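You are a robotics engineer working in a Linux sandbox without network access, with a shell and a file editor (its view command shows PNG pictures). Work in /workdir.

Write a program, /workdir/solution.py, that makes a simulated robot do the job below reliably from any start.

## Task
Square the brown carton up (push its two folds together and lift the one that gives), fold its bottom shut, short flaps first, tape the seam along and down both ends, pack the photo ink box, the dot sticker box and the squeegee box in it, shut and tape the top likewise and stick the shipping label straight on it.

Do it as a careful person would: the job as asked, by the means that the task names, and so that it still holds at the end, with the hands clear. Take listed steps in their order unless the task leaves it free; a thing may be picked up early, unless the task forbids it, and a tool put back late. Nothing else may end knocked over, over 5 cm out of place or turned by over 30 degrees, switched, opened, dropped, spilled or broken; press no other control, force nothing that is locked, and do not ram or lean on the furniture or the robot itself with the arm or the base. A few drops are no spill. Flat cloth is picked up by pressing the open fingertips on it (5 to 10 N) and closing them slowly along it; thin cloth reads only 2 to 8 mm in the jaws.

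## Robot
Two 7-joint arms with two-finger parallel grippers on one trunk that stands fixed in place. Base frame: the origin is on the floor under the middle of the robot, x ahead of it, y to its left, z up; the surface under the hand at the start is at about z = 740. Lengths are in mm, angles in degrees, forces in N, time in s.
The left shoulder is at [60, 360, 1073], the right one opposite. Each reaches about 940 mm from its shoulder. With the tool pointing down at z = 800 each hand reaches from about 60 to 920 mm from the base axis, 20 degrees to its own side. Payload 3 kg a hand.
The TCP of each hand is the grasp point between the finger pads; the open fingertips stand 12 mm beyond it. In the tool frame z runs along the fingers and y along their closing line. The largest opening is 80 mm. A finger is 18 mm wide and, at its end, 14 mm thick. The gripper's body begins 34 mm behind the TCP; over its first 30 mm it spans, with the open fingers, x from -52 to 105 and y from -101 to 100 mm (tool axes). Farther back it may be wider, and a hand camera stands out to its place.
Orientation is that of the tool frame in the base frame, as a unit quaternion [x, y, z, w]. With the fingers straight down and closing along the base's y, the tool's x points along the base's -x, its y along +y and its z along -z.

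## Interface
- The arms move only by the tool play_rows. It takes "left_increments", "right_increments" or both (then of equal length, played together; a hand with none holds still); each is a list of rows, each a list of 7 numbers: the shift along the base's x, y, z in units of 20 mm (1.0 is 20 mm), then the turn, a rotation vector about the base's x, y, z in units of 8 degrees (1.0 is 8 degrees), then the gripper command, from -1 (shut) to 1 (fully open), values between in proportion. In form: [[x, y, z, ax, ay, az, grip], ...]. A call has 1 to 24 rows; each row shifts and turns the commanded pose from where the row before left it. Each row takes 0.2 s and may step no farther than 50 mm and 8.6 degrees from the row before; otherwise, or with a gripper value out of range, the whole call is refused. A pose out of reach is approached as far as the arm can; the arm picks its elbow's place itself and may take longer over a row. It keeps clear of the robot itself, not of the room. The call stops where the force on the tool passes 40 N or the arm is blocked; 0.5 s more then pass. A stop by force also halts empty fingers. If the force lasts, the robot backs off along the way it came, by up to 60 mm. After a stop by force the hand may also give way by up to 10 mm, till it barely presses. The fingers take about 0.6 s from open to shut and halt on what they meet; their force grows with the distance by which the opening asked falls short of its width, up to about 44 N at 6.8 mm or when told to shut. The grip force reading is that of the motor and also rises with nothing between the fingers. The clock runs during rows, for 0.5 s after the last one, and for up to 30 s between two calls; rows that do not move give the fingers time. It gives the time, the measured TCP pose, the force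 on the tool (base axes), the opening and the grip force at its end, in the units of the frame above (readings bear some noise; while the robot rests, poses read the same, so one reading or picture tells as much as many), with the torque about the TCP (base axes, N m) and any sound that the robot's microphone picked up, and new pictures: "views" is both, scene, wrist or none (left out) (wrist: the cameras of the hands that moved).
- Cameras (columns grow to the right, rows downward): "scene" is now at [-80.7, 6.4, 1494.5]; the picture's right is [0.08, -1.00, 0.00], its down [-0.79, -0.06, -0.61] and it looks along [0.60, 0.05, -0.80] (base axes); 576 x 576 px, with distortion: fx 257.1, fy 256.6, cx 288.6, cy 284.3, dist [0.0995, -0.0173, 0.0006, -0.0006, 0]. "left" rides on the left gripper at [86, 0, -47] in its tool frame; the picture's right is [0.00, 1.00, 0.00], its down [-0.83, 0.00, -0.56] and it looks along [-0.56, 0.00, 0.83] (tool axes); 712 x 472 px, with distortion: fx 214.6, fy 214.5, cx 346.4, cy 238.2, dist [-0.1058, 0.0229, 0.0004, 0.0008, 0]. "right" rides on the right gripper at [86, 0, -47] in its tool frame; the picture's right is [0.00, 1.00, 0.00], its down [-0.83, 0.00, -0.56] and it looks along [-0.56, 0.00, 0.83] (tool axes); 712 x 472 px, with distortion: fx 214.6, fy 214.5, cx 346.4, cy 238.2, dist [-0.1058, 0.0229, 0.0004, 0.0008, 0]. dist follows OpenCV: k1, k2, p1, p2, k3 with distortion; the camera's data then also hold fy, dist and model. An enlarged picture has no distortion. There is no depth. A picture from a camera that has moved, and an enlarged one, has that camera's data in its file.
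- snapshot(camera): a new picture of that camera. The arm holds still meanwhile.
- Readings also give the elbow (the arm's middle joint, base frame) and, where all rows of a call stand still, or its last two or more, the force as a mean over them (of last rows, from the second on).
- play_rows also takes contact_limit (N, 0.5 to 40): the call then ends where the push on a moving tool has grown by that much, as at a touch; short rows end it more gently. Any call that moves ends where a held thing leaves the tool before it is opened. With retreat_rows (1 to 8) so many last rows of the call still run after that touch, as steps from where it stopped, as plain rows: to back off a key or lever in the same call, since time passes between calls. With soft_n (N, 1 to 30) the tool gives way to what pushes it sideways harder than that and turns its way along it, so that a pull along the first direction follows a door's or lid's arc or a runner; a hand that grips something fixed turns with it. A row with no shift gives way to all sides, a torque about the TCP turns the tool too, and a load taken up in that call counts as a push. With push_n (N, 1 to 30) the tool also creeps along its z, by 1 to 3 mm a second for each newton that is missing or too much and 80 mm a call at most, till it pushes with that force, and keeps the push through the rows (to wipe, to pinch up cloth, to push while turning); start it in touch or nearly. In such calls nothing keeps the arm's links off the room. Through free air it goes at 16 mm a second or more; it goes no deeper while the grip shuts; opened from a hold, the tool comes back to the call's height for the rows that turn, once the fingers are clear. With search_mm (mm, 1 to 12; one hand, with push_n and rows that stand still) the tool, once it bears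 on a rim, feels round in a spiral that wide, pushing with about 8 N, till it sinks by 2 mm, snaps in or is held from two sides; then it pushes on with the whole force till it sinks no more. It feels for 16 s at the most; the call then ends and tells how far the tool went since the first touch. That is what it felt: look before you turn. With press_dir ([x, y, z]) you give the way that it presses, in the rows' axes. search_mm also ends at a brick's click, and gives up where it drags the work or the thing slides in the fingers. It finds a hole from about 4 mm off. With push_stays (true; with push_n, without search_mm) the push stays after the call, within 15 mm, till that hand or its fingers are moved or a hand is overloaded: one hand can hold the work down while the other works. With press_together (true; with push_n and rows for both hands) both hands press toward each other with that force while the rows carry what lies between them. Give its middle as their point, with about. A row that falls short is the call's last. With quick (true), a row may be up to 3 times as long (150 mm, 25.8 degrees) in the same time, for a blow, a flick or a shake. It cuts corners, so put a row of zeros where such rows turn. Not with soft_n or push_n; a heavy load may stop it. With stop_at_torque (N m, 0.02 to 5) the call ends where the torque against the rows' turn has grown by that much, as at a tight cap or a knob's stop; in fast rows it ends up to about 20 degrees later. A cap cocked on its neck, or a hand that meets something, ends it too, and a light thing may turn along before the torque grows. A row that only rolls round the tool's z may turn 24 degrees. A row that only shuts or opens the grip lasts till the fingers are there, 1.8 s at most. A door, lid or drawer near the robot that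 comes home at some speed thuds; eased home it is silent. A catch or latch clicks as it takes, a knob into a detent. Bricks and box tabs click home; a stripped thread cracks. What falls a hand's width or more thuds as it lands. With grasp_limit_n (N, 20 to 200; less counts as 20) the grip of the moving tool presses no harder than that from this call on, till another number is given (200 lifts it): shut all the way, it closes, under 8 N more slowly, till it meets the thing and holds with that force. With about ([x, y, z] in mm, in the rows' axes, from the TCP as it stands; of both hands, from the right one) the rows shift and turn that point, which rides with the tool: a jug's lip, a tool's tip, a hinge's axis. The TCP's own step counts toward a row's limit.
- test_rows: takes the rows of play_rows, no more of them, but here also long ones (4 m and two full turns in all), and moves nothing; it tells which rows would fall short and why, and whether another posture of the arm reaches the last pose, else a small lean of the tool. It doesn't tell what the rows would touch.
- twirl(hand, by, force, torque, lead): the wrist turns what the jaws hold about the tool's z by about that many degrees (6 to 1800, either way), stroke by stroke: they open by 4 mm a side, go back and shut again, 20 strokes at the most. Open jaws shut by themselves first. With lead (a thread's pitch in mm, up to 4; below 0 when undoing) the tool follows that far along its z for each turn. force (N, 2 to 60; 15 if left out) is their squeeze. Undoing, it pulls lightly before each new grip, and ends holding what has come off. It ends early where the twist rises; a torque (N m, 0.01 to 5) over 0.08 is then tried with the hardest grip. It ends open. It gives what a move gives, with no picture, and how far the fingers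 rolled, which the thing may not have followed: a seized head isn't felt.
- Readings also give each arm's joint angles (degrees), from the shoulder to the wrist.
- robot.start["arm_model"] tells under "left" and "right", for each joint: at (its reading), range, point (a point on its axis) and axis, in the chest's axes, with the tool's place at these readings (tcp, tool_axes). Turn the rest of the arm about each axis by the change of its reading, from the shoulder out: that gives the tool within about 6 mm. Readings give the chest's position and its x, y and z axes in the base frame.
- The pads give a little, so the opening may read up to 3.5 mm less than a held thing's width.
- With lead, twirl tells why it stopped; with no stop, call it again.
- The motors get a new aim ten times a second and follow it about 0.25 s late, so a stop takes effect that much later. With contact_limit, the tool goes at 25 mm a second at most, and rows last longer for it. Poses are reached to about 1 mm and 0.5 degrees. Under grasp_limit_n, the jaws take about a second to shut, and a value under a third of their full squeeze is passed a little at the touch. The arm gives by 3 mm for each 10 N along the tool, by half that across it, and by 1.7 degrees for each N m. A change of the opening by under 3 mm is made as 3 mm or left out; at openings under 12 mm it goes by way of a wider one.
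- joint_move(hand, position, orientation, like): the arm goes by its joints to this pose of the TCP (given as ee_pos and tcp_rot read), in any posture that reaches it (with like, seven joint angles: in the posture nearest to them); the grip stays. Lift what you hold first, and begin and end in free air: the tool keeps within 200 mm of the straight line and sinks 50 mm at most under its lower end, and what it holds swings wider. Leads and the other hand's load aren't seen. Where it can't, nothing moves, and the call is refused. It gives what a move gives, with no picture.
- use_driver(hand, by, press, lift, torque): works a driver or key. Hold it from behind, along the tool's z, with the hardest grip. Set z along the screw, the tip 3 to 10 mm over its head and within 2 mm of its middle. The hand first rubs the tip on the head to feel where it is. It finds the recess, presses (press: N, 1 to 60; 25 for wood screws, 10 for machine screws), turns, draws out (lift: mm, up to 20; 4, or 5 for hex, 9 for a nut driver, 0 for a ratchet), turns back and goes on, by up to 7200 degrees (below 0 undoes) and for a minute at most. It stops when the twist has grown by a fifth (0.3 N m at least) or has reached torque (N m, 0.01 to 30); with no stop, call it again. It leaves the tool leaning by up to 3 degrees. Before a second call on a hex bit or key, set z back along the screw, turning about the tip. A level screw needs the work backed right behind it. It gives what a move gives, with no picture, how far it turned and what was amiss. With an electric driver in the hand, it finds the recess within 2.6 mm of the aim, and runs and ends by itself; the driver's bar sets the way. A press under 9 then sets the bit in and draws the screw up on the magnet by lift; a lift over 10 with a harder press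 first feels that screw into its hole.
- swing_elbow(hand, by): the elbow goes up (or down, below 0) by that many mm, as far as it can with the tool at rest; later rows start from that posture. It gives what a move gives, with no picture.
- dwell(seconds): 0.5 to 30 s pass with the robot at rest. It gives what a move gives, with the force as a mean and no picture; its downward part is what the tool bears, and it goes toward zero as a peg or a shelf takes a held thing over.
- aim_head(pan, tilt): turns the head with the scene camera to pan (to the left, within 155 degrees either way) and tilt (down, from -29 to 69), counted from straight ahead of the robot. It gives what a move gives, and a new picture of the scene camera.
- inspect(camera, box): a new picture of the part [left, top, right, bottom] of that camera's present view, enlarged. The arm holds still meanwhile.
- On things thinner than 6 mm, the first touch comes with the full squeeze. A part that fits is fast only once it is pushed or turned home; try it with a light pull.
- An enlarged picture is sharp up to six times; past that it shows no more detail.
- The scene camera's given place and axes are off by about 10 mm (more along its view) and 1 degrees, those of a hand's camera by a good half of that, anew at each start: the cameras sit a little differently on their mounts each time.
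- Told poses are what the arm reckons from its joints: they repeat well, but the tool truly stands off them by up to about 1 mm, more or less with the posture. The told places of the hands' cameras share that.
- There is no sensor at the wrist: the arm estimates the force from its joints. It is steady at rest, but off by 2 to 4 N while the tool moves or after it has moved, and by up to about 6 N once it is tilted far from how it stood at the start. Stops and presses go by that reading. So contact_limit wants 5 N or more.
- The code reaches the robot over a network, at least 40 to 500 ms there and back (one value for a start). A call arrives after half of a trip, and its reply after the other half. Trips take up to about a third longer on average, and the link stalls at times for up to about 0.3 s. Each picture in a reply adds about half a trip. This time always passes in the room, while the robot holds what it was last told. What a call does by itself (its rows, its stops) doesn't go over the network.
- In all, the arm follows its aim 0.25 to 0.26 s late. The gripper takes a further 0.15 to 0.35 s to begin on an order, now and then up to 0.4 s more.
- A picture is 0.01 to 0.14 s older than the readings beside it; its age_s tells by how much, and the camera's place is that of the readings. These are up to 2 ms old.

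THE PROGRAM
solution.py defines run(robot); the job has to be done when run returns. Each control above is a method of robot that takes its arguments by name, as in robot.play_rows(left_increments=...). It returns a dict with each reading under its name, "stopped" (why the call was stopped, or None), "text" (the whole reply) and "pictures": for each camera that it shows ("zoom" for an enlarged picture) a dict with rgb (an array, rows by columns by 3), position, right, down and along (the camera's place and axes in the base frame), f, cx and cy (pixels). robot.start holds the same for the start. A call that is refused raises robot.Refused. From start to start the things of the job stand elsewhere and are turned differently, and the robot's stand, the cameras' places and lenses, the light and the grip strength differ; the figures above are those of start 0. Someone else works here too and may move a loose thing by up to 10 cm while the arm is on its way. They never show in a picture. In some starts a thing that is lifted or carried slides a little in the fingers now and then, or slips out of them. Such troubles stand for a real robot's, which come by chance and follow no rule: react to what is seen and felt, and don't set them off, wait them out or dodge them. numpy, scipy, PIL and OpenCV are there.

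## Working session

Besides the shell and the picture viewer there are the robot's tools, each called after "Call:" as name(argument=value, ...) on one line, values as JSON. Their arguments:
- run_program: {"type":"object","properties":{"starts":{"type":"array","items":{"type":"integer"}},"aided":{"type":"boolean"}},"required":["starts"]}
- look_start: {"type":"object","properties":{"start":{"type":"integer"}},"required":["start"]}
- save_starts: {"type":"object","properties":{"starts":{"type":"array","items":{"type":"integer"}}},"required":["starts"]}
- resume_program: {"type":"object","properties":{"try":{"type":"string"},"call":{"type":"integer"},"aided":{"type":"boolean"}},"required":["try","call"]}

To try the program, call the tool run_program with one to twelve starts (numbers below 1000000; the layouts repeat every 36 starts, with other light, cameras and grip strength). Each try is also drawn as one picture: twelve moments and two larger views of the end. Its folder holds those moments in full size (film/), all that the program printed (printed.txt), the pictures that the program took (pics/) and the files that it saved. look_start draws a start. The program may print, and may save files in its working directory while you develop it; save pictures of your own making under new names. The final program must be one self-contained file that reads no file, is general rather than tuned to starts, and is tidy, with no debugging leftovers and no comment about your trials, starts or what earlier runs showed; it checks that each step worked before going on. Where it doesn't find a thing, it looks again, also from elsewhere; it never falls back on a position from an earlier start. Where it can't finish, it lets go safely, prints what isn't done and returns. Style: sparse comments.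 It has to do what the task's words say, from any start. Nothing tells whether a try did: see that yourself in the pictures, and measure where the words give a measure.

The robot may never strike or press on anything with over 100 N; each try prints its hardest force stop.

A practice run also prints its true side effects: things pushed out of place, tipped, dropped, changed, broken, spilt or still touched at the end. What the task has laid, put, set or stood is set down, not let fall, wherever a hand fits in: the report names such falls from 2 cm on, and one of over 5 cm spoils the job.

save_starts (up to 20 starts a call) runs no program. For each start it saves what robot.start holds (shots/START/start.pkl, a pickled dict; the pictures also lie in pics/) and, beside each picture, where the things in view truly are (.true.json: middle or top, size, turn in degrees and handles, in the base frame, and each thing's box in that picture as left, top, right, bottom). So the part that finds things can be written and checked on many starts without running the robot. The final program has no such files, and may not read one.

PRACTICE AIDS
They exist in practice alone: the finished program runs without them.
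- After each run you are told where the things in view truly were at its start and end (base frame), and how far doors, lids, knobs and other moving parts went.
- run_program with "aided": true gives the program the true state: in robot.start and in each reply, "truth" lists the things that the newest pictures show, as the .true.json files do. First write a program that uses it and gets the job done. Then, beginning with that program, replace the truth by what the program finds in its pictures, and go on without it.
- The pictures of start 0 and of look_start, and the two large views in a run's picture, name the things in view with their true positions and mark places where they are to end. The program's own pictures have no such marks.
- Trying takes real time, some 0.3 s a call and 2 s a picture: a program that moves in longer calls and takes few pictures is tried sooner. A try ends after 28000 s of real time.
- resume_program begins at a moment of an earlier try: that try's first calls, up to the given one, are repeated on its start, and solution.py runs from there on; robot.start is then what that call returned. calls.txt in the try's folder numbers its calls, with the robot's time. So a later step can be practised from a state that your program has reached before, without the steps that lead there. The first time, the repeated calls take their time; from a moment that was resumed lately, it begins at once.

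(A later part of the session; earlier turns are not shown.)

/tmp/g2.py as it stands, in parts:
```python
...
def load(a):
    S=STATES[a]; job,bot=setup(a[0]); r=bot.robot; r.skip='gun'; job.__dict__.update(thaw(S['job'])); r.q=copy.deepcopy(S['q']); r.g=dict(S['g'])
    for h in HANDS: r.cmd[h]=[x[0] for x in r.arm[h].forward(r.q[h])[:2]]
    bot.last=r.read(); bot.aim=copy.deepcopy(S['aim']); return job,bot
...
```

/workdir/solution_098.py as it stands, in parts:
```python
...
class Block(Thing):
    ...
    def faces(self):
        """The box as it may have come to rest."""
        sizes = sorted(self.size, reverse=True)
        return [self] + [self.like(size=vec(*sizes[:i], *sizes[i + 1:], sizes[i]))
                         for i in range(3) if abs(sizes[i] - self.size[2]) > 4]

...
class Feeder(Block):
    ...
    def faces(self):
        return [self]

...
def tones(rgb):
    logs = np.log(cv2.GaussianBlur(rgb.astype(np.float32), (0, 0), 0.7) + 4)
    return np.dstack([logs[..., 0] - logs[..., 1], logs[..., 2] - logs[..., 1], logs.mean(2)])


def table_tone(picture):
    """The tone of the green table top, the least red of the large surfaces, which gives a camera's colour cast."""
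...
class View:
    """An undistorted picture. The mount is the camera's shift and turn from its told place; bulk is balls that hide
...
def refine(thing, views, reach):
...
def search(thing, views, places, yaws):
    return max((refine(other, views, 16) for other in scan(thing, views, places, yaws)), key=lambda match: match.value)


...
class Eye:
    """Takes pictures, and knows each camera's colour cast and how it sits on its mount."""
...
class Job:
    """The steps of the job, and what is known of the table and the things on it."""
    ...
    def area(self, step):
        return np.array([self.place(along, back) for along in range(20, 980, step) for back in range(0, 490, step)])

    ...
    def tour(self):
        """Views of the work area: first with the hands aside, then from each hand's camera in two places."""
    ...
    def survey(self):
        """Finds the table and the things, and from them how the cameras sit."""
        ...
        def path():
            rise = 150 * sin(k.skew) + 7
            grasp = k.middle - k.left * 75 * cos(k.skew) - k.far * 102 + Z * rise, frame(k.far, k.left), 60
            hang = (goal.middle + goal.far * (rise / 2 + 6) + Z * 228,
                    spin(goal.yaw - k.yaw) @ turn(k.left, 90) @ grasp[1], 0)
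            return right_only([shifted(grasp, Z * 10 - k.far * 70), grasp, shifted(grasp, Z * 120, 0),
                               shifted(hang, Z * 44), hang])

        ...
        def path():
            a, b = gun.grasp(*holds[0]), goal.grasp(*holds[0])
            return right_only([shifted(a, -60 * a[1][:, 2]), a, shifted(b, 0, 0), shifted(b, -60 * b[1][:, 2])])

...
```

View /workdir/pics/m.png

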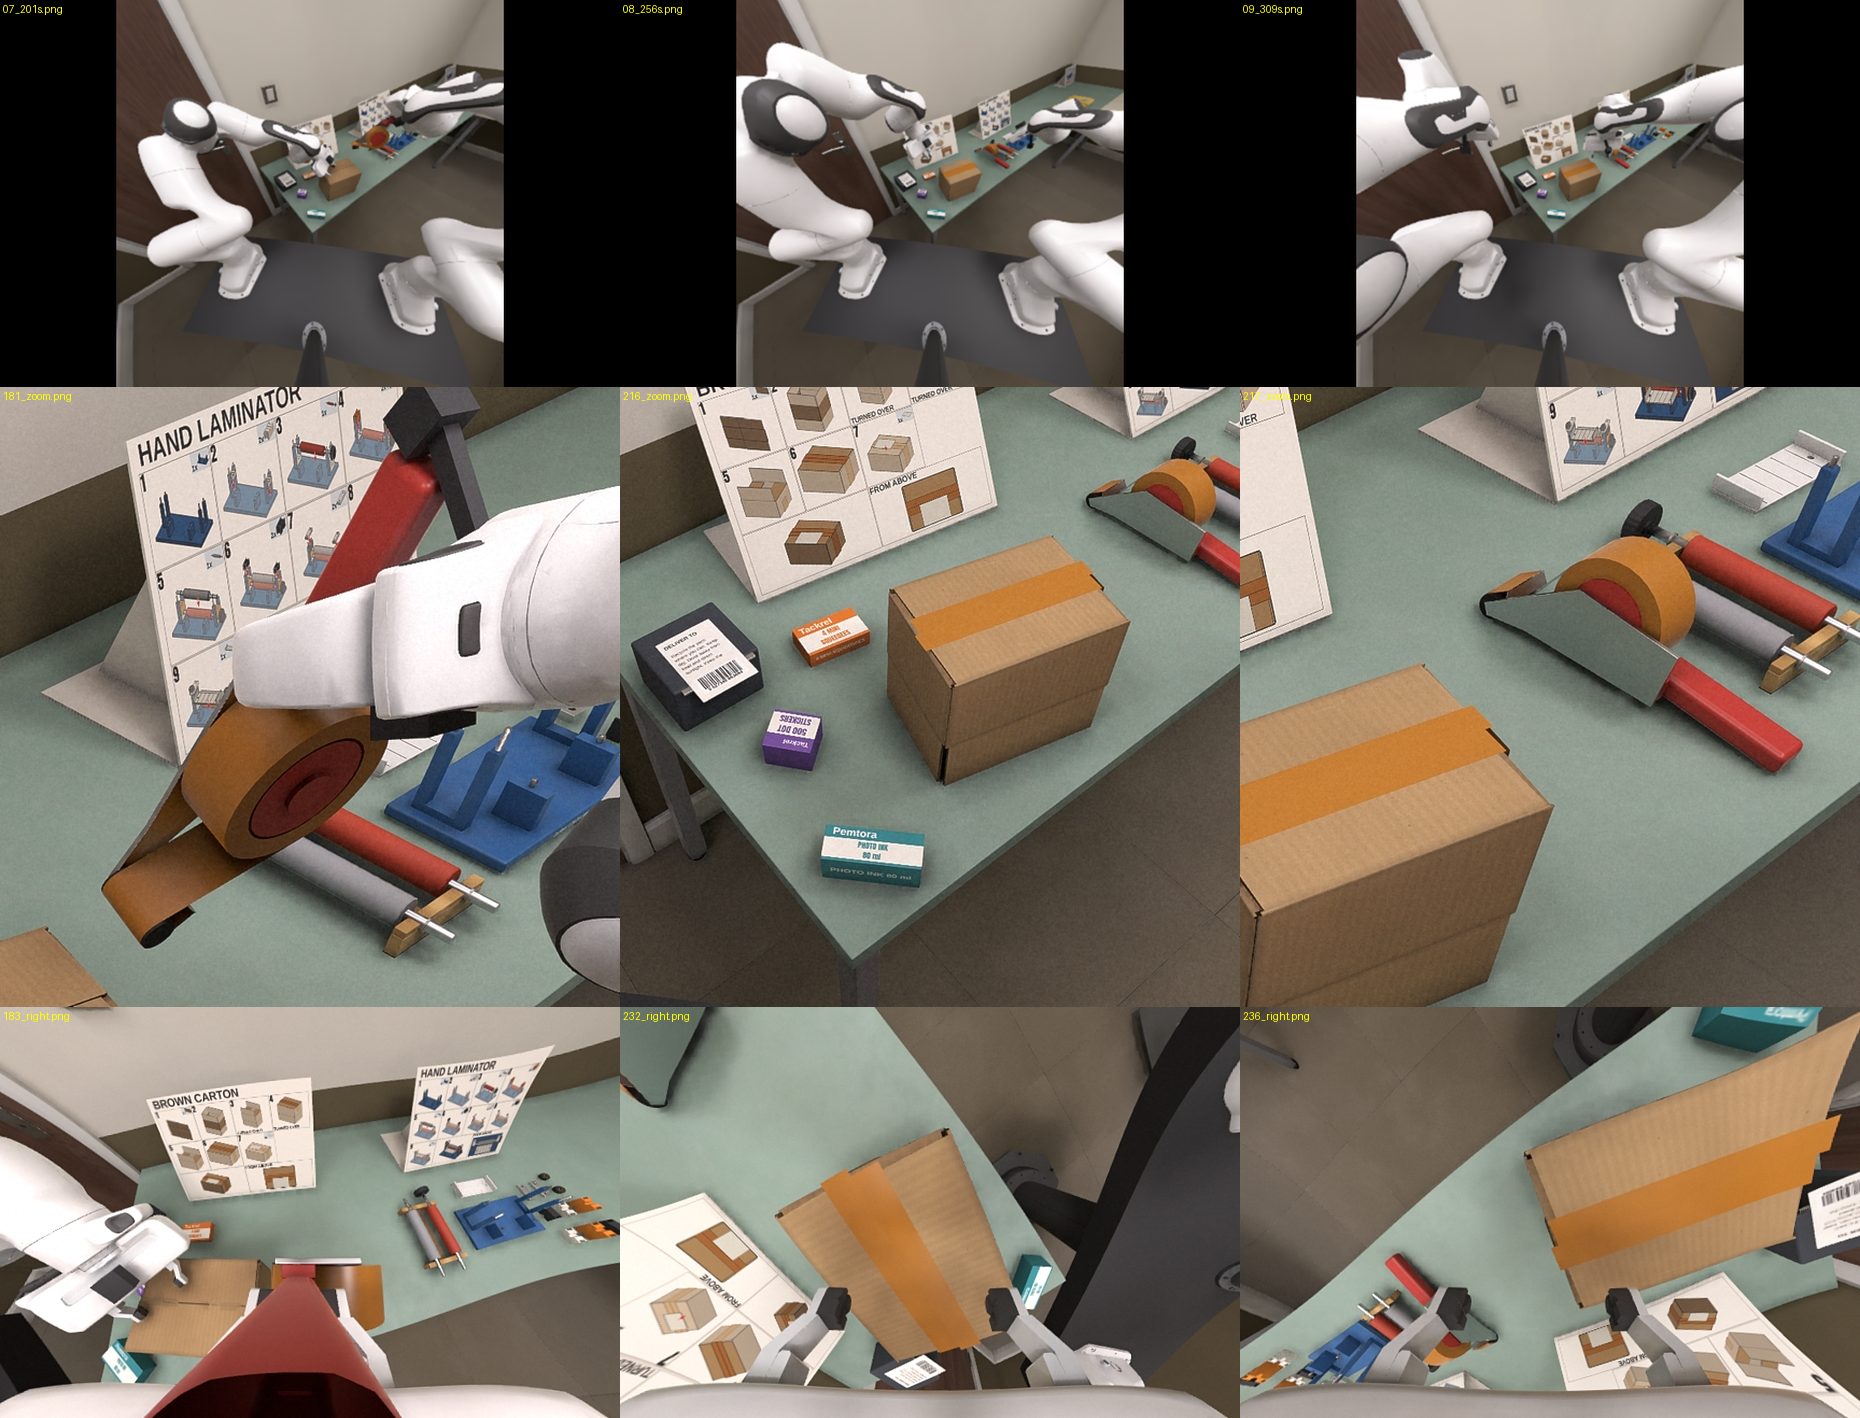

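```bash
cd /workdir; cat src/35_sight* src/55_fallen*
```

```text
# --- Sight ---
# Against the table: log(red/green) and log(blue/green) at two ends of a line, the distance from it, and a range of log brightness.
COLOURS=dict(table=((0,0.005),(0.005,-0.02),0.06,(-1.6,0.5)),card=((0.25,-0.2),(0.35,-0.3),0.07,(-2.3,0.7)),
             tape=((0.44,-0.45),(0.6,-0.9),0.09,(-2.3,0.5)),orange=((0.55,-0.33),(0.76,-0.85),0.09,(-2,0.5)),
             red=((0.75,-0.02),(1.2,-0.1),0.22,(-2,0.5)),teal=((-0.13,0.08),(-0.9,0.12),0.08,(-2,0.7)),
             purple=((0.24,0.3),(0.55,0.8),0.12,(-2,0.5)),white=((0.1,0.08),(0.16,0.03),0.07,(0.1,2)),
             dark=((0.04,0.17),(0.11,0.08),0.07,(-3,-0.7)))
MOUNT_SPREAD=dict(scene=vec(10,10,15,1,1,1),left=vec(6,6,8,0.6,0.6,0.6),right=vec(6,6,8,0.6,0.6,0.6))

def tones(rgb):
    logs=np.log(cv2.GaussianBlur(rgb.astype(np.float32),(0,0),0.7)+4)
    return np.dstack([logs[...,0]-logs[...,1],logs[...,2]-logs[...,1],logs.mean(2)])

def table_tone(picture):
    """The tone of the green table top, the least red of the large surfaces, which gives a camera's colour cast."""
    rgb=cv2.blur(picture['rgb'],(5,5)); x=tones(rgb)[::3,::3][rgb[::3,::3].max(2)<235]; x=x[(x[:,0]>-0.4)&(x[:,1]<0.1)&(x[:,2]>4.1)]
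    tone=np.median(x[np.argsort(x[:,0])[:len(x)//30]],0)
    for _ in range(5): tone=np.median(x[norm(x[:,:2]-tone[:2])<0.04],0)
    return tone

class View:
    """An undistorted picture. The mount is the camera's shift and turn from its told place; bulk is balls that hide things."""
    def __init__(self,camera,picture,mount,tone,bulk):
        self.camera,self.mount=camera,mount; self.f,self.centre=picture['f'],vec(picture['cx'],picture['cy'])
        self.position,self.axes=vec(*picture['position']),np.column_stack([picture[k] for k in ('right','down','along')])
        self.rgb=picture['rgb'].astype(np.float32); self.size=np.array(self.rgb.shape[1::-1]); self.maps={}
        if 'dist' in picture:
            lens=[np.array([[self.f,0,picture['cx']],[0,fy,picture['cy']],[0,0,1]]) for fy in (picture['fy'],self.f)]
            self.rgb=cv2.undistort(self.rgb,lens[0],np.array(picture['dist']),None,lens[1])
        self.tones=tones(self.rgb)-tone; light=self.tones[::3,::3,2][norm(self.tones[::3,::3,:2])<0.04]
        if len(light)>1000: self.tones[...,2]-=np.percentile(light,60)
        self.tones[(self.rgb.max(2)>250)&(self.rgb.min(2)>200),:2]=COLOURS['white'][0]
        self.open=np.ones(self.size[::-1],np.float32)
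        for pixel,depth,radius in zip(*self.project(bulk[:,:3]),bulk[:,3]):
            if depth>radius+8: cv2.circle(self.open,pixel.astype(int).tolist(),int(self.f*radius/depth)+1,0,-1)
    def project(self,points,mount=None):
        mount=self.mount if mount is None else mount
        local=(points-self.position)@(self.axes@Rotation.from_rotvec(mount[3:],degrees=True).as_matrix())-mount[:3]
        return self.centre+self.f*local[...,:2]/np.maximum(local[...,2:],1),local[...,2]
    def ground(self,pixels):
        """The points of the table's plane that these pixels show."""
        axes=self.axes@Rotation.from_rotvec(self.mount[3:],degrees=True).as_matrix(); origin=self.position+axes@self.mount[:3]
        rays=np.c_[(pixels-self.centre)/self.f,np.ones(len(pixels))]@axes.T
        return origin+rays*(TABLE-origin[2])/np.minimum(rays[:,2:],-0.01)
    def colour(self,name):
        if name not in self.maps:
            a,b,radius,(low,high)=COLOURS[name]; x=self.tones[...,:2]-np.float32(a); line=np.float32(b)-np.float32(a); light=self.tones[...,2]
            x-=np.clip(x@line/(line@line),0,1)[...,None]*line
            self.maps[name]=np.clip(1.5-np.hypot(x[...,0],x[...,1])/radius,0,1)*(light>low)*(light<high)*self.open
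        return self.maps[name]
    def at(self,image,pixels):
        return cv2.remap(image,pixels.reshape(len(pixels),-1,2).astype(np.float32),None,cv2.INTER_LINEAR)
    def hulls(self,parts):
        """For each part before the camera: its colour, and the numbers (-1 where it is cut off) and pixels of the corners on its outline."""
        first=0
        for colour,corners in parts:
            depths=self.project(corners)[1]-20; front,behind=np.flatnonzero(depths>0),np.flatnonzero(depths<=0)
            if len(front):
                cuts=[corners[i]+(corners[j]-corners[i])*depths[i]/(depths[i]-depths[j]) for i in front for j in behind]
                pixels=self.project(np.vstack([corners[front]]+cuts))[0]; hull=cv2.convexHull(pixels.astype(np.float32),returnPoints=False)[:,0]
                if len(hull)>2: yield colour,np.r_[first+front,np.full(len(cuts),-1)][hull],pixels[hull]
            first+=len(corners)
    def cover(self,hulls):
        mask=np.zeros(self.size[::-1],np.uint8)
        for _,_,pixels in hulls: cv2.fillConvexPoly(mask,np.round(pixels*8).astype(np.int32),1,shift=3)
        return mask
    def edges(self,parts,reach):
        """Seeks the edges of the parts within reach of their outline.

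        Each row holds two corners, the share between them, the outward normal, the edge's offset in mm,
        how clear it is, mm to the pixel, and whether the picture belies the outline there."""
        hulls=list(self.hulls(parts)); corners=np.vstack([c for _,c in parts]); found=[np.zeros((0,9))]
        for colour in sorted({hull[0] for hull in hulls}):
            rows,walls=[],[]
            for _,numbers,pixels in (hull for hull in hulls if hull[0]==colour):
                sides=np.roll(pixels,-1,0)-pixels; normals=sides[:,::-1]*(1,-1)/norm(sides)[:,None]; walls.append((normals,(normals*pixels).sum(1)))
                for i,j,side,normal in zip(numbers,np.roll(numbers,-1),sides,normals):
                    n=int(min(norm(side),norm(corners[i]-corners[j]))/5+0.5)*(min(i,j)>=0); rows+=[(i,j,(k+0.5)/n,*normal) for k in range(n)]
            if not rows: continue
            rows=np.array(rows); pixels,depths=self.project(between(corners,rows)); scale=depths/self.f
            across=pixels[:,None]+rows[:,None,3:]*(np.maximum(3,2.5/scale)[:,None]*(-1,1,0.07))[...,None]
            covered=np.any([(across@normals.T<levels).all(2) for normals,levels in walls],0)
            keep=(covered==(True,False,False)).all(1)&(self.at(self.open,across)>0.99).all(1)
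            if not keep.any(): continue
            rows,pixels,scale,across=rows[keep],pixels[keep],scale[keep],across[keep]
            span=np.clip(reach/scale,2,45); offsets=np.arange(-int(span.max())-4,int(span.max())+5)
            line=pixels[:,None]+rows[:,None,3:]*offsets[:,None]; own=self.at(self.colour(colour),line); beyond=self.at(self.colour('table'),line)
            if colour in PAINT.values(): own=np.maximum(own,0.6*self.at(self.colour('white'),line))
            if colour in ('white','red'): beyond=self.at(self.open,line)-own
            rgb=self.at(self.rgb,line); slope=norm(rgb[:,2:]-rgb[:,:-2])[:,2:-2]; offsets=offsets[3:-3]
            clear=(own[:,:-6]+own[:,1:-5])*(beyond[:,5:-1]+beyond[:,6:])/4
            merit=(clear*np.sqrt(slope)*np.maximum(0,1-(offsets/(span[:,None]+1))**2)**0.5)[:,1:-1]; best=merit.argmax(1)+1; n=np.arange(len(rows))
            a,b,c=(slope[n,best+k] for k in (-1,0,1)); offset=offsets[best]+np.clip((c-a)/(2*np.maximum(2*b-a-c,0.1*b+1e-6)),-1,1)
            belied=(self.at(self.colour('table'),np.stack([across[:,0],2*across[:,0]-pixels],1))>0.6).all(1)
            found.append(np.column_stack([rows,offset*scale,clear[n,best]*(clear[n,best]>0.25)*(merit.max(1)>0),scale,belied]))
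        return np.vstack(found)

def between(corners,rows):
    a,b=(corners[...,rows[:,k].astype(int),:] for k in (0,1))
    return a+(b-a)*rows[:,2:3]

class Match:
    """How many outline points agree with the pictures, how many are belied, and how unsure the place and turn stay."""
    def __init__(self,thing,points,agree,belied,unsure):
        self.thing,self.agree,self.belied=thing,agree,belied
        self.value=agree-2*belied; self.wrong=belied>6+0.15*agree
        self.sure=not self.wrong and agree>=max(20,points/5) and unsure[:3].max()<1.5

def fit(things,views,reaches,mounts=()):
    """Shifts the things, and these mounts, till outlines lie on edges."""
    spreads=[thing.SPREAD for thing in things]+[MOUNT_SPREAD[camera] for camera in mounts]
    ends=np.cumsum([len(s) for s in spreads]); slots=[slice(end-len(s),end) for end,s in zip(ends,spreads)]; spread=np.concatenate(spreads)
    total=np.r_[np.zeros(ends[len(things)-1]),np.ravel([mounts[camera] for camera in mounts])]/spread
    for reach in reaches:
        slopes,edges=[],[]
        for thing,slot in zip(things,slots):
            parts=thing.parts(); shapes=[parts]
            for by in np.diag(thing.SPREAD)/100: other=thing.like(); other.vary(by); shapes.append(other.parts())
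            shapes=np.array([np.vstack([c for _,c in shape]) for shape in shapes])
            for view in views:
                rows=view.edges(parts,reach); points=between(shapes,rows); pixels=view.project(points)[0]; J=np.zeros((len(rows),len(spread),2))
                J[:,slot]=(pixels[1:]-pixels[0]).transpose(1,0,2)
                for camera,place in zip(mounts,slots[len(things):]):
                    if camera==view.camera: J[:,place]=np.stack([view.project(points[0],view.mount+by)[0]-pixels[0] for by in np.diag(spread[place])/100],1)
                slopes.append(100*(J*rows[:,None,3:5]).sum(2)*rows[:,7:8]); edges.append(rows)
        J=np.vstack(slopes); offset,clear,scale,belied=np.vstack(edges)[:,5:].T; noise=np.hypot(0.8,0.8*scale); change=0*total
        for width in (reach,reach/2,reach/4,reach/4):
            weight=clear/noise**2/(1+((offset-J@change)/np.maximum(width,noise))**2)**2
            hessian=J.T@(J*weight[:,None])+np.eye(len(spread)); change=np.linalg.solve(hessian,J.T@(weight*offset)-total)
        total+=change
        for thing,slot in zip(things,slots): thing.vary((change*spread)[slot])
        for camera,slot in zip(mounts,slots[len(things):]): mounts[camera]+=(change*spread)[slot]
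    agree=(clear>0)&(abs(offset-J@change)<1.5*noise)
    return Match(things[0],len(agree),agree.sum(),(belied*~agree).sum(),np.sqrt(np.diag(np.linalg.inv(hessian)))*spread)

def scan(thing,views,places,yaws):
    """Copies of the thing at those places and turns that cover most of its colours and least of the table, best first."""
    parts=thing.like(middle=thing.middle*Z,yaw=0).parts(); random=np.random.default_rng(0)
    core=shell((-15,-15,0),(15,15,1),20)+Z*(parts[0][1][:,2].mean()-TABLE)
    signs=sum(view.at(view.colour(colour),view.project(places[:,None]+core)[0]).sum(1) for view in views for colour in {c for c,_ in parts})
    places=places[np.argsort(-signs)[:min(max((signs>0).sum(),1),700)]]; scores=np.zeros((len(yaws),len(places)))
    for colour in {colour for colour,_ in parts}:
        group=[corners for c,corners in parts if c==colour]; points=[]
        for corners in group:
            n=36//len(group)+2; points.append(0.1*corners.mean(0)+0.9*between(corners,np.c_[random.integers(len(corners),size=(n,2)),random.random(n)]))
        for view in views:
            merit=view.colour(colour)-view.colour('table')
            for score,yaw in zip(scores,yaws): score+=view.at(merit,view.project(places[:,None]*(1,1,0)+np.vstack(points)@spin(yaw).T)[0]).mean(1)
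    found=[]
    for i in np.argsort(-scores,None)[:300]:
        other=thing.like(middle=places[i%len(places)],yaw=yaws[i//len(places)])
        if len(found)<4 and not any(norm(other.middle-x.middle)<20 and abs(wrap(other.yaw-x.yaw,thing.PERIOD))<25 for x in found): found.append(other)
    return found

def flap_angles(carton,views):
    """The angles at which the flaps cover most card and least else; those known so far, where nothing clearly speaks against them."""
    found=carton.flaps.copy()
    for i in range(2*(found[2:].max()>45),4):
        n=1+i*len(carton.plates())//4; angles=np.r_[found[i],-70:91:10]; scores=np.zeros(len(angles))
        shapes=[carton.like(flaps=np.where(np.arange(4)==i,angle,found)).parts() for angle in angles]
        for view in views:
            merit=(view.colour('card')+0.3*view.colour('tape')-view.colour('table')-0.3*view.open)*(1-view.cover(view.hulls(shapes[0][:n]+shapes[0][n+1:])))
            scores+=[(view.project(shape[n][1].mean(0))[1]/view.f)**2*merit[view.cover(view.hulls(shape[n:n+1]))>0].sum() for shape in shapes]
        found[i]=angles[(scores-5*abs(angles-angles[0])-500*(angles!=angles[0])).argmax()]
    return found

def refine(thing,views,reach):
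    match=fit([thing.like()],views,(reach,reach/2,reach/4,3))
    if isinstance(thing,Carton) and thing.stance!='lying' and match.agree>20:
        flaps=flap_angles(match.thing,views)
        if any(flaps!=match.thing.flaps):
            other=fit([match.thing.like(flaps=flaps)],views,(8,4,3))
            if other.value>match.value+15: return other
    return match

def search(thing,views,places,yaws): return max((refine(other,views,16) for other in scan(thing,views,places,yaws)),key=lambda match:match.value)

def locate(thing,views):
    """The best match at the thing's last place or, if that is in doubt, round it."""
    match=refine(thing,views,12)
    if match.sure and match.belied<=3+match.agree/25: return match
    places=thing.middle+np.array([(x,y,0) for x in range(-120,121,10) for y in range(-120,121,10)])
    other=search(thing,views,places,thing.yaw+np.arange(-36,37,9))
    return other if other.sure and other.value>match.value else match

def table_corner(view):
    """The table's nearest corner and the direction of the edge that runs from it to the right."""
    green=cv2.morphologyEx((view.colour('table')>0.5).astype(np.uint8),cv2.MORPH_OPEN,np.ones((3,3)))
    _,patches,sizes,_=cv2.connectedComponentsWithStats(green); green*=sizes[patches,cv2.CC_STAT_AREA]>green.sum()/50
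    points=view.ground(np.argwhere(green)[:,::-1]); expect(len(points)>500,'the table is not in view')
    points=points[norm(points-points[norm(points).argmin()])<620]
    yaw=wrap(cv2.minAreaRect(points[:,:2].astype(np.float32))[2]+45,90)-45
    return on_table(spin(yaw)@(np.percentile(points@spin(yaw),0.3,0)-(0,10,0))),yaw

def shares(views,points,normal,test):
    """For each view that sees most of these points of a surface, the share of them whose tone passes the test."""
    for view in views:
        pixels,depths=view.project(points); seen=(view.at(view.open,pixels)[:,0]>0.99)&(depths>50)
        if seen.mean()>0.6 and unit(view.position-points.mean(0))@normal>0.25: yield test(view.at(view.tones,pixels)[seen,0]).mean()

def area_within(view,colour,corners):
    """Square mm of a colour that show within an outline."""
    return (view.colour(colour)*view.cover(view.hulls([(colour,corners)]))).sum()*(view.project(corners.mean(0))[1]/view.f)**2

class Eye:
    """Takes pictures, and knows each camera's colour cast and how it sits on its mount."""
    def __init__(self,bot):
        self.bot=bot; self.mounts={camera:np.zeros(6) for camera in MOUNT_SPREAD}; self.tones={}
        self.head=self.view('scene',bot.last['pictures']['scene'])
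    def view(self,camera,picture):
        bot=self.bot
        if camera not in self.tones: self.tones[camera]=table_tone(picture)
        arms=[np.c_[bot.balls(h)[:15],Arm.RADII[:15]] for h in HANDS]; hands=[np.pad(hand_points(bot.pose(h)),((0,0),(0,1)),constant_values=8) for h in HANDS]
        return View(camera,picture,self.mounts[camera],self.tones[camera],np.vstack(arms+hands))
    def snapshot(self,camera): return self.view(camera,self.bot.robot.snapshot(camera=camera)['pictures'][camera])
    def zoom(self,point,half):
        pixel,depth=self.head.project(point); half=np.clip(half*self.head.f/max(depth,1),30,200); pixel=np.clip(pixel,half,self.head.size-half)
        return self.view('scene',self.bot.robot.inspect(camera='scene',box=np.r_[pixel-half,pixel+half].astype(int).tolist())['pictures']['zoom'])
    def views(self,thing,margin=110):
        corners=np.vstack([c for _,c in thing.parts()]); low,high=corners.min(0),corners.max(0)
        return [self.zoom((low+high)/2,norm(high-low)/2+margin)]+[self.snapshot(h) for h in HANDS]
    def calibrate(self,cartons,views):
        """Fits the mounts on the flat carton, from the best of these guesses at its place."""
        results=[]
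        for carton in cartons:
            for mount in self.mounts.values(): mount[:]=0
            results.append((fit([carton],views,(40,30,20,10,5),self.mounts),copy.deepcopy(self.mounts)))
        match,mounts=max(results,key=lambda result:result[0].value)
        for camera,mount in mounts.items(): self.mounts[camera][:]=mount
        return match

    # --- A fallen gun ---
    def laying_place(self):
        """Where a hanging gun can be laid, as near to its usual place as may be."""
        things=self.others(self.gun)+self.carton.plates(); rest=self.gun_rest
        def value(gun):
            outline=gun.outline()
            lacks=self.bot.spare(right_only(lay_gun_poses(gun,False)))-15,room(outline,things)-30,770-((outline-self.corner)@self.along).max()
            return np.minimum(lacks,0).sum()-norm(gun.middle-rest.middle)/20-abs(gun.yaw-rest.yaw)/4
        return max((Gun(self.place(along,back),rest.yaw+angle) for along in range(560,741,30) for back in range(-45,121,15) for angle in (0,20,40)),key=value)
    def lay_gun(self):
        """Lifts a fallen gun by its end, so lightly that it swings down between the jaws, and lays it on its proper side. False if no hand gets there."""
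        gun=self.gun; bot=self.bot; things=self.others(gun)+self.carton.plates(); goal=self.laying_place()
        def path(side,swing,roll):
            R=gun.pose()[1]@turn(heading(0),roll)@lean(heading(0),swing,side); grasp=gun.at(Gun.END)+Z*5,R,44
            return [shifted(grasp,-70*R[:,2]),grasp,bot.raised('right',(grasp[0],frame(-Z,np.cross(Z,R[:,1])),0),TABLE+370)]
        hows=[(side,swing+180*(gun.tilt[2,2]<0),roll) for roll in (0,15,-15) for swing in (0,15,-15,30,-30,42,-42) for side in (False,True)]
        hows=[how for how in hows if bot.spare(right_only(path(*how)))>6 and clearance(path(*how)[:2],things)>4]
        plan,how=bot.best(((right_only(path(*how)),how) for how in hows),self.ceiling)
        if not plan or plan.score<2: return False
        self.hover(gun,lambda:right_only(path(*how))); steps=right_only(path(*how))
        self.close_in(steps[1]); bot.go(dict(right=shifted(bot.aim['right'],0,0)),hold=5,grasp_limit_n=20)
        expect(18<bot.width('right')<28,'the handle is not in the fingers')
        bot.go(steps[2],step=20); steps=right_only(lay_gun_poses(goal,how[0])); bot.ready(steps,TABLE+360)
        for step in steps[1:-1]: bot.go(step,step=25)
        bot.go(steps[-1],step=8,contact_limit=8); bot.grip('right',44,grasp_limit_n=200); bot.go(dict(right=shifted(bot.aim['right'],Z*100)))
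        self.gun=goal; self.look(goal)
        return True
    def topple_gun(self):
        """Tips a gun that stands on the edge of its roll onto its side, toward the back of the table."""
        gun=self.gun; way=gun.pose()[1][:,2]*(1,1,0); way*=np.sign(way@self.back)
        expect(self.stroke(gun,[gun.at(Gun.ROLLER)-way*58-Z*3],way*85),'the tape gun is out of reach'); self.find_again()
    def restore_gun(self):
        """Brings a gun that has slipped out of the fingers back to its usual place."""
        for tries in range(6):
            gun,rest=self.gun,self.gun_rest; up=gun.tilt[2,2]
            if up>0.99 and abs(wrap(gun.yaw-rest.yaw))<55 and self.gun_holds(gun,rest):
                self.gun=Gun(gun.middle,gun.yaw)
                if not gun.near(rest,40,15): self.move_gun(rest)
                return
            if abs(up)<0.5: self.topple_gun()
            elif not self.lay_gun():
                way=self.place(580-20*tries,max(55,85-15*tries))-on_table(gun.at(Gun.ROLL))
                touches=[gun.at(Gun.ROLL)+Z*29-self.along*x for x in (0,22,42)]
                expect(self.tow(gun,touches,self.free_shifts(gun,way,min(norm(way),180),80)),'the tape gun is out of reach')
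        raise Trouble('the tape gun cannot be laid right')
```

```bash
cd /workdir; cat src/20_things*; sed -n 1,90p src/40_job*
```

```text
# --- Things ---
CARD=3.5
ITEMS={'photo ink box':(105,42,42),'dot sticker box':(58,56,38),'squeegee box':(90,54,24)}
SIZES={**ITEMS,'label feeder':(120,118,75)}
PAINT=dict(zip(ITEMS,('teal','purple','orange')))
LABEL_HEIGHT=75

class Thing:
    """A camera sees a thing as convex parts, each a colour and its corners. SPREAD is how unsure each of its numbers is."""
    SPREAD=vec(30,30,10)
    PERIOD=360
    def vary(self,by): self.middle,self.yaw=self.middle+vec(by[0],by[1],0),self.yaw+by[2]
    def like(self,**changes):
        other=copy.deepcopy(self); vars(other).update(changes)
        return other
    def near(self,other,mm=12,degrees=6): return norm(self.middle-other.middle)<mm and abs(wrap(self.yaw-other.yaw))<degrees

class Block(Thing):
    """A box that stands on the table, or on something of the given height."""
    PERIOD=180
    def __init__(self,name,middle,yaw,base=0): self.name,self.middle,self.yaw,self.base,self.size=name,on_table(middle),yaw,base,vec(*SIZES[name])
    def box(self): return Box(self.middle+Z*(self.base+self.size[2]/2),spin(self.yaw),self.size/2)
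    def boxes(self): return [self.box()]
    def faces(self):
        """The box as it may have come to rest."""
        sizes=sorted(self.size,reverse=True)
        return [self]+[self.like(size=vec(*sizes[:i],*sizes[i+1:],sizes[i])) for i in range(3) if abs(sizes[i]-self.size[2])>4]
    def parts(self): return [(PAINT[self.name],self.box().corners())]
    def outline(self): return self.box().surface()

class Label(Thing):
    name='label'
    PERIOD=180
    def __init__(self,middle,yaw): self.middle,self.yaw=middle,yaw
    def parts(self): return [('white',Box(self.middle,spin(self.yaw),(38.3,57.5,0)).corners())]

class Feeder(Block):
    PERIOD=360
    loaded=True
    def faces(self): return [self]
    def boxes(self): return [self.box(),Box(self.middle-heading(self.yaw+90)*70+Z*(LABEL_HEIGHT-8),spin(self.yaw),(39,14,9))]
    def parts(self):
        back=heading(self.yaw+90); body=Box(self.middle+back*4.5+Z*36.7,spin(self.yaw),(59.3,53.5,36.7))
        return [('dark',body.corners())]+Label(self.middle-back*25.8+Z*LABEL_HEIGHT,self.yaw).parts()*self.loaded

class Carton(Thing):
    """Lying, its middle is that of the wall it lies on. The flaps are the upper ones: left, right, far, near."""
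    name='carton'
    SPREAD=vec(30,30,10,8,4,4,4,4)
    PERIOD=180
    def __init__(self,middle,yaw,stance='lying',skew=2,flaps=(0,0,0,0)): self.middle,self.yaw,self.stance,self.skew,self.flaps=on_table(middle),yaw,stance,skew,vec(*flaps)
    @property
    def left(self): return -heading(self.yaw)
    @property
    def far(self): return heading(self.yaw+90)
    @property
    def top(self): return 178.75 if self.stance=='inverted' else 104.75
    @property
    def ceiling(self): return TABLE+50+(160*sin(self.skew) if self.stance=='lying' else self.top+75*cos(self.flaps).max())
    def at(self,along,across,up=0): return self.middle+self.left*along+self.far*across+Z*(self.top+up)
    def bulk(self): return Box(self.middle+Z*self.top/2,spin(self.yaw),(110,80,self.top/2))
    def outline(self):
        """Points round its foot."""
        side=-self.left*cos(self.skew)+self.far*sin(self.skew)
        if self.stance=='lying': return self.middle-self.left*75+shell((-180,-126,0),(180,126,10),20)@spin(self.yaw).T
        return self.middle+shell((-108,-78,0),(108,78,10),20)@np.array([self.left,side,Z])
    def vary(self,by):
        super().vary(by)
        if self.skew>10: self.skew+=by[3]
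        if self.stance!='lying': self.flaps=self.flaps+by[4:]
    def parts(self):
        parts=[('card',plate.corners()) for plate in self.plates()]
        if self.stance=='upright': parts.append(('card',Box(self.middle+Z*3.5,spin(self.yaw),(103,77,3.4)).corners()))
        return parts
    def plates(self):
        u,v,up,base=-self.left,self.far,Z,self.middle+Z*(self.top-52.5)
        if self.stance=='lying':
            v,up=Z,-self.far; base=self.middle+u*75*cos(self.skew)+Z*(75*sin(self.skew)+CARD)
        side=u*cos(self.skew)+v*sin(self.skew); out=u*sin(self.skew)-v*cos(self.skew); plates=[]
        walls=[(-105*u-1.3*out,-out,side,76,72.4,0),(105*u+1.3*out,out,side,76,72.4,0),(75*side+1.75*v,v,u,106,102.4,1.75),(-75*side-1.75*v,-v,u,106,102.4,1.75)]
        for (offset,normal,edge,half,flap_half,lift),angle in zip(walls,self.flaps):
            plates.append(Box(base+offset,np.column_stack([normal,edge,up]),(1.75,half,50.75)))
            along=up*cos(angle)-normal*sin(angle); length=37.3+lift/2
            plates.append(Box(base+offset+up*(49+lift)+along*length,np.column_stack([np.cross(edge,along),edge,along]),(1.75,flap_half,length)))
            if self.stance!='upright': plates.append(Box(base+offset-up*(49+lift+length),np.column_stack([normal,edge,up]),(1.75,flap_half,length)))
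        return plates

class Gun(Thing):
    """The tape gun. Its x runs from the middle of the handle toward the roller, and z is up where it lies as it should."""
    name='tape gun'
    ROLLER=vec(235,-33,0)
    ROLL=vec(130,26.6,-0.5)
    GRIP=vec(35,0,0),lean(vec(1,0,0),30)
    END=vec(-38,0,0)
    height,tilt=29,np.eye(3)
    def __init__(self,middle,yaw): self.middle,self.yaw=on_table(middle),yaw
    def pose(self): return self.middle+Z*self.height,spin(self.yaw)@self.tilt
    def at(self,points): return self.pose()[0]+points@self.pose()[1].T
    def faces(self):
        """The gun as it may have come to rest: on either side, or on the edge of its roll."""
        rests=(29,0,0),(23,180,0),(31,-90,21.6)
        return [self.like(height=height,tilt=turn((0,-1,0),pitch)@turn((1,0,0),roll),SPREAD=vec(30,30,10,1.5,1.5,1.5)) for height,roll,pitch in rests]
    def vary(self,by):
        super().vary(by)
        if len(by)>3: self.height,self.tilt=self.height+by[3],Rotation.from_rotvec((by[4],by[5],0),degrees=True).as_matrix()@self.tilt
    def parts(self):
        handle=Box(vec(5.5,0,-0.5),np.eye(3),(64.5,10.2,14.5)).corners(); hub=disc(Gun.ROLL+Z*24*np.sign(self.tilt[2,2]+0.5),36.8,0)
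        return [('red',self.at(handle)),('red',self.at(hub)),('tape',self.at(disc(Gun.ROLL,54.3,24)))]
    def boxes(self):
        parts=(Gun.ROLL,(55,55,29)),((0,0,0),(60,12,17)),((160,-20,0),(90,28,29))
        return [Box(self.at(vec(*middle)),self.pose()[1],half) for middle,half in parts]
    def outline(self): return np.vstack([box.surface() for box in self.boxes()])
    def grasp(self,along=35,tilt=30,camera_low=True,roll=0,up=0):
        axis=heading(self.yaw)
        return self.at(vec(along,0,0))+Z*up,turn(axis,roll)@lean(axis,tilt,camera_low),60

class HeldGun(Gun):
    """The gun in the jaws, where it can slide and turn. The grip is the hand's place and axes in the gun's frame."""
    SPREAD=vec(6,4,4)
    def __init__(self,hand,grip): self.hand,self.grip=hand,grip
    def vary(self,by): self.grip=self.grip[0]+vec(by[0],0,by[1]),turn(vec(0,1,0),by[2])@self.grip[1]
    def pose(self):
        axes=self.hand[1]@self.grip[1].T
        return self.hand[0]-axes@self.grip[0],axes

# --- The job ---
class Job:
    """The steps of the job, and what is known of the table and the things on it."""
    def __init__(self,robot):
        self.bot=Bot(robot); self.eye=Eye(self.bot)
        self.corner=self.along=self.back=None; self.carton=self.goal=None
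        self.gun=self.gun_home=self.gun_rest=None; self.grip=self.held=self.label_side=None
        self.views=[]; self.blocks={}; self.packed={}; self.troubles=0; self.taped=set()
    def place(self,along,back): return self.corner+self.along*along+self.back*back
    def area(self,step): return np.array([self.place(along,back) for along in range(20,980,step) for back in range(0,490,step)])
    def outward(self,spot): return bearing(spot-self.bot.arm['left'].points[1])
    def find_table(self,view):
        """Finds the table, and with it the wall and the leaflets that stand before the wall."""
        self.corner,yaw=table_corner(view); self.along,self.back=heading(yaw),heading(yaw+90)
        slope=self.back*sin(20)+Z*cos(20); face=np.cross(self.along,slope)
        self.bot.room=[Box(self.place(0,900)+Z*600,np.column_stack([self.along,self.back,Z]),(2000,200,900)),
                       Box(self.place(850,485)+slope*140-face*100,np.column_stack([self.along,slope,face]),(700,140,100))]
    @property
    def ceiling(self): return max(self.carton.ceiling,TABLE+LABEL_HEIGHT+50) if self.carton else TABLE+210
    def others(self,but=None): return [box for thing in (*self.blocks.values(),self.gun) if thing is not but for box in thing.boxes()]
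    def choose(self,wish,carton_at,steps_of,overhang=15,turns=(0,),passing=()):
        """The carton nearest to a wished place that the hands can work on, clear of everything else and of passing hands."""
        best=None; things=self.others()
        shifts=sorted(itertools.product(range(-120,46,15),range(-60,46,15),turns),key=lambda s:norm(vec(*s)*(1,1,3)))
        for shift in shifts:
            value=-norm(vec(*shift)*(1,1,3))/15
            if best and value<=best[0]: break
            k=carton_at(self.place(*np.add(wish,shift[:2]))); k.yaw+=shift[2]; steps=steps_of(k); foot=k.outline()
            value+=min(0,self.bot.spare(steps)-25)+min(0,((foot-self.corner)@self.back).min()+overhang)
            if best and value<=best[0]: continue
            low=[pose for step in steps for pose in step.values() if pose[0][2]<TABLE+200]
            gap=min(room(foot,things),clearance(low,things),clearance(passing,[k.bulk()]))
            value+=min(0,gap-12)*0.7
            if not best or value>best[0]: best=value,k
        return best[1]
    def taping_place(self,stance,flaps=(0,0,0,0)):
        def steps(k):
            work=long_steps(k)+tape_steps(k,Gun.GRIP)
            if stance=='upright': return work+[clamp_hands(k.middle+Z*70,k.yaw,180,-46,-30)]
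            return work+[pinch_hands(k.like(skew=a)) for a in (90,133)]+[short_hands(k,-25,58),clamp_hands(k.middle+Z*100,k.yaw,0,46,-20)]
        return self.choose((340,165),lambda spot:Carton(spot,self.outward(spot)-19,stance,90,flaps),steps)
    def packing_place(self):
        def steps(k): return [flare_hands(k,long,a) for long in (0,1) for a in (-8,90,118)]+[short_hands(k,-98,20),clamp_hands(k.middle+Z*85,k.yaw,180,-36,-20)]
        return self.choose((410,120),lambda spot:Carton(spot,self.outward(spot)-5,'upright',90),steps,turns=(0,-8))

    # --- Looking ---
    def tour(self):
        """Views of the work area: first with the hands aside, then from each hand's camera in two places."""
        bot,eye=self.bot,self.eye; bot.ready([ASIDE],self.ceiling)
        yield [eye.zoom(self.place(300,220),400),eye.zoom(self.place(720,240),280)]+[eye.snapshot(h) for h in HANDS]
        for h,along,angles in (('left',200,(-80,-60,-100)),('left',300,(5,-15,25)),('right',330,(95,75,115)),('right',480,(10,30,-10))):
            distance=max(330,self.ceiling-TABLE+80)
            poses=(camera_hand(self.place(along,back),heading(angle),20,distance) for back in (170,230,110) for angle in angles)
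            plan,pose=bot.best((([{**ASIDE,h:pose}],pose) for pose in poses),self.ceiling)
            if plan.score>3:
                bot.enter(plan); bot.go({h:pose})
                yield [eye.snapshot(h)]
    def survey(self):
        """Finds the table and the things, and from them how the cameras sit."""
        self.carton=None; self.find_table(self.eye.head); views=sum(self.tour(),[]); area=self.area(12)
        match=self.eye.calibrate(scan(Carton(self.corner,0),views[:1],area,bearing(self.along)+np.arange(-90,90,6)),views)
        expect(match.sure,'the carton is not in view'); things=[match.thing]
        for thing in [Block(name,self.corner,0) for name in ITEMS]+[Feeder('label feeder',self.corner,0),Gun(self.corner,0)]:
            match=search(thing,views,area,np.arange(0,thing.PERIOD,12))
            expect(match.sure,f'the {thing.name} is not in view'); things.append(match.thing)
        fit(things,views,(5,3,3),self.eye.mounts); self.find_table(views[0])
        self.carton,*blocks,self.gun=things; self.blocks={block.name:block for block in blocks}
    def seek(self,shapes,views):
        """The thing in whichever of these shapes it is now, anywhere on the table; None if the views don't tell."""
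        match=max((refine(shape,views,12) for shape in shapes),key=lambda match:match.value)
        if not match.sure or match.belied>4:
            match=max([match]+[search(shape,views,self.area(12),shape.yaw+shape.PERIOD*np.linspace(-0.5,0.5,31)) for shape in shapes],key=lambda match:match.value)
        return match.thing if match.sure else None
    def look(self,thing):
        """Looks at a thing, and tells whether it is about where it was. Where the arms hide it, nothing changes."""
        was=thing.like(); self.views=self.eye.views(thing); match=locate(thing,self.views)
        expect(not match.wrong,f'the {thing.name} is not where it should be')
        if match.sure: vars(thing).update(vars(match.thing))
        return thing.near(was)
    def hover(self,thing,steps_of,later_of=lambda:None):
        """Brings the hands to the first step of their work on a thing, looking on the way; anew if it has moved meanwhile."""
        for _ in range(4):
            self.bot.approach(steps_of(),self.ceiling,later_of())
            if self.look(thing):
                self.bot.go(steps_of()[0])
                if thing is self.carton and thing.skew>10 or self.look(thing): return
        raise Trouble(f'the {thing.name} does not stay in its place')
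    def close_in(self,step):
        expect(not self.bot.go(step,step=15,contact_limit=12),'something is in the way of the fingers')
```

```bash
cd /workdir; export OMP_NUM_THREADS=1 OPENBLAS_NUM_THREADS=1; cat > /tmp/s467.py <<'E'
import sys,json,glob,numpy as np
sys.path.insert(0,'/workdir')
import solution_098 as S
from PIL import Image
R='/workdir/runs/098_start467/pics/'
def pic(n):
    f=glob.glob(R+n+'*.json')[0]; d=json.load(open(f)); d['rgb']=np.array(Image.open(f[:-5]+'.png').convert('RGB')); return d
print({k:v for k,v in pic('216').items() if k!='rgb'})
print({k:v for k,v in pic('000_scene').items() if k!='rgb'})
E
python3 /tmp/s467.py; ls dev; ls shots | head -50 | tr '\n' ' '
```

```text
{'position': [-80.7, 10.2, 1494.9], 'right': [0.1221, -0.9925, 0.0], 'down': [-0.7875, -0.0968, -0.6087], 'along': [0.6041, 0.0743, -0.7934], 'f': 726.8, 'cx': 204.5, 'cy': 313.1, 'age_s': 0.041}
{'position': [-80.8, 10.2, 1494.9], 'right': [0.1221, -0.9925, 0.0], 'down': [-0.7875, -0.0969, -0.6087], 'along': [0.6042, 0.0743, -0.7934], 'f': 204.0, 'cx': 288.6, 'cy': 284.3, 'fy': 203.6, 'dist': [0.0995, -0.0173, 0.0006, -0.0006, 0], 'model': 'radial', 'age_s': 0.028}
bik.py
build.py
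cam.py
col.py
corners.json
ed.py
ends.py
fake.py
final.py
harness.py
kin.py
layouts.json
lg.py
lib0.py
lint.py
log.sh
looks.py
mc.py
mk.sh
mont.py
off.py
over.py
plan.py
see.py
show.py
sim.py
t1.py
t2.py
t3.py
t4.py
tc.json
x_cold.py
x_gun.py
x_label.py
x_lim.py
x_open.py
x_pry.py
z.sh
0 1 10 11 12 13 14 15 16 17 18 19 2 20 21 22 23 24 25 26 27 28 29 3 30 31 32 33 34 35 36 37 4 409 431 438 5 6 7 72 73 8 9 
```

```bash
cd /workdir; export OMP_NUM_THREADS=1 OPENBLAS_NUM_THREADS=1; cat > /tmp/s467.py <<'E'
import sys,json,glob,numpy as np,pickle
sys.path.insert(0,'/workdir')
import solution_098 as S
from PIL import Image
R='/workdir/runs/098_start467/pics/'
def pic(n):
    f=glob.glob(R+n+'*.json')[0]; d=json.load(open(f)); d['rgb']=np.array(Image.open(f[:-5]+'.png').convert('RGB')); return d
mounts={c:np.zeros(6) for c in S.MOUNT_SPREAD}; tones={}
def view(n):
    c=n.split('_')[1]; c='scene' if c=='zoom' else c; p=pic(n)
    if c not in tones: tones[c]=S.table_tone(p)
    return S.View(c,p,mounts[c],tones[c],np.array([[0,0,-5000,1.]]))
class B: pass
job=S.Job.__new__(S.Job); job.bot=B(); eye=S.Eye.__new__(S.Eye); eye.mounts=mounts; eye.head=view('000_scene'); job.eye=eye
job.tour=lambda:[[view(n) for n in '003_zoom 004_zoom 005_left 006_right 010_left 014_left 017_right 021_right'.split()]]
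job.survey(); print('gun',job.gun.middle,job.gun.yaw,mounts)
V0=job.tour()[0]
V=[view(n) for n in '216_zoom 217_zoom 218_left 219_right 223_left 227_left 232_right 236_right'.split()]
def show(tag,m): print(tag,m.thing.middle.round(),round(m.thing.yaw,1),round(m.thing.height,1),'agree',m.agree,'belied',m.belied,'sure',m.sure,'wrong',m.wrong)
if __name__=='__main__':
  for name,vs in (('start',V0),('first4',V[:4]),('all',V)):
    show(name+' plain',S.refine(job.gun,vs,12))
    for i,f in enumerate(job.gun.faces()):
        show(name+f' face{i}',S.refine(f,vs,12))
        show(name+f' search{i}',S.search(f,vs,job.area(12),f.yaw+360*np.linspace(-.5,.5,31)))
E
time python3 /tmp/s467.py
```

```text
gun [ 829.55653477 -352.21709838  740.        ] 50.01648226166515 {'scene': array([  4.06069489, -12.24112693,  -5.42781236,   0.64413699,
        -1.38776275,   0.68439016]), 'left': array([-2.75082192, -1.70360842,  3.80283621,  0.49375   ,  0.5963315 ,
       -0.46631793]), 'right': array([ 3.37668556, -6.64393736, -7.57628528,  0.09329265, -0.12734285,
       -0.12695882])}
start plain [ 830. -352.  740.] 50.0 29 agree 631 belied 0.0 sure True wrong False
start face0 [ 829. -352.  740.] 50.5 29.2 agree 642 belied 0.0 sure True wrong False
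start search0 [ 829. -352.  740.] 50.4 29.2 agree 640 belied 0.0 sure True wrong False
start face1 [ 830. -353.  740.] 49.9 27.5 agree 242 belied 159.0 sure False wrong True
start search1 [ 824. -349.  740.] 70.7 25.8 agree 478 belied 22.0 sure True wrong False
start face2 [ 831. -355.  740.] 56.0 32.3 agree 107 belied 171.0 sure False wrong True
start search2 [ 829. -353.  740.] 67.8 28.6 agree 289 belied 25.0 sure True wrong False
first4 plain [ 849. -353.  740.] 49.0 29 agree 4 belied 351.0 sure False wrong True
first4 face0 [ 845. -346.  740.] 48.8 29.1 agree 3 belied 355.0 sure False wrong True
first4 search0 [ 950. -546.  740.] 46.9 28.4 agree 37 belied 34.0 sure False wrong True
first4 face1 [ 838. -356.  740.] 47.0 23.2 agree 15 belied 286.0 sure False wrong True
first4 search1 [ 999. -543.  740.] 86.9 22.6 agree 29 belied 28.0 sure False wrong True
first4 face2 [ 811. -358.  740.] 46.0 30.9 agree 11 belied 366.0 sure False wrong True
first4 search2 [1062. -442.  740.] 144.8 30.9 agree 29 belied 44.0 sure False wrong True
all plain [ 834. -359.  740.] 36.1 29 agree 5 belied 528.0 sure False wrong True
all face0 [ 845. -346.  740.] 48.7 29.1 agree 4 belied 550.0 sure False wrong True
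all search0 [578.   3. 740.] -60.1 29.0 agree 4 belied 29.0 sure False wrong True
all face1 [ 836. -355.  740.] 46.8 23.3 agree 16 belied 410.0 sure False wrong True
all search1 [563. -16. 740.] -25.6 23.0 agree 5 belied 22.0 sure False wrong True
all face2 [ 811. -358.  740.] 46.0 30.9 agree 11 belied 537.0 sure False wrong True
all search2 [595.  15. 740.] -56.1 31.0 agree 8 belied 22.0 sure False wrong True
real	0m28.918s
user	0m28.595s
sys	0m0.308s
```

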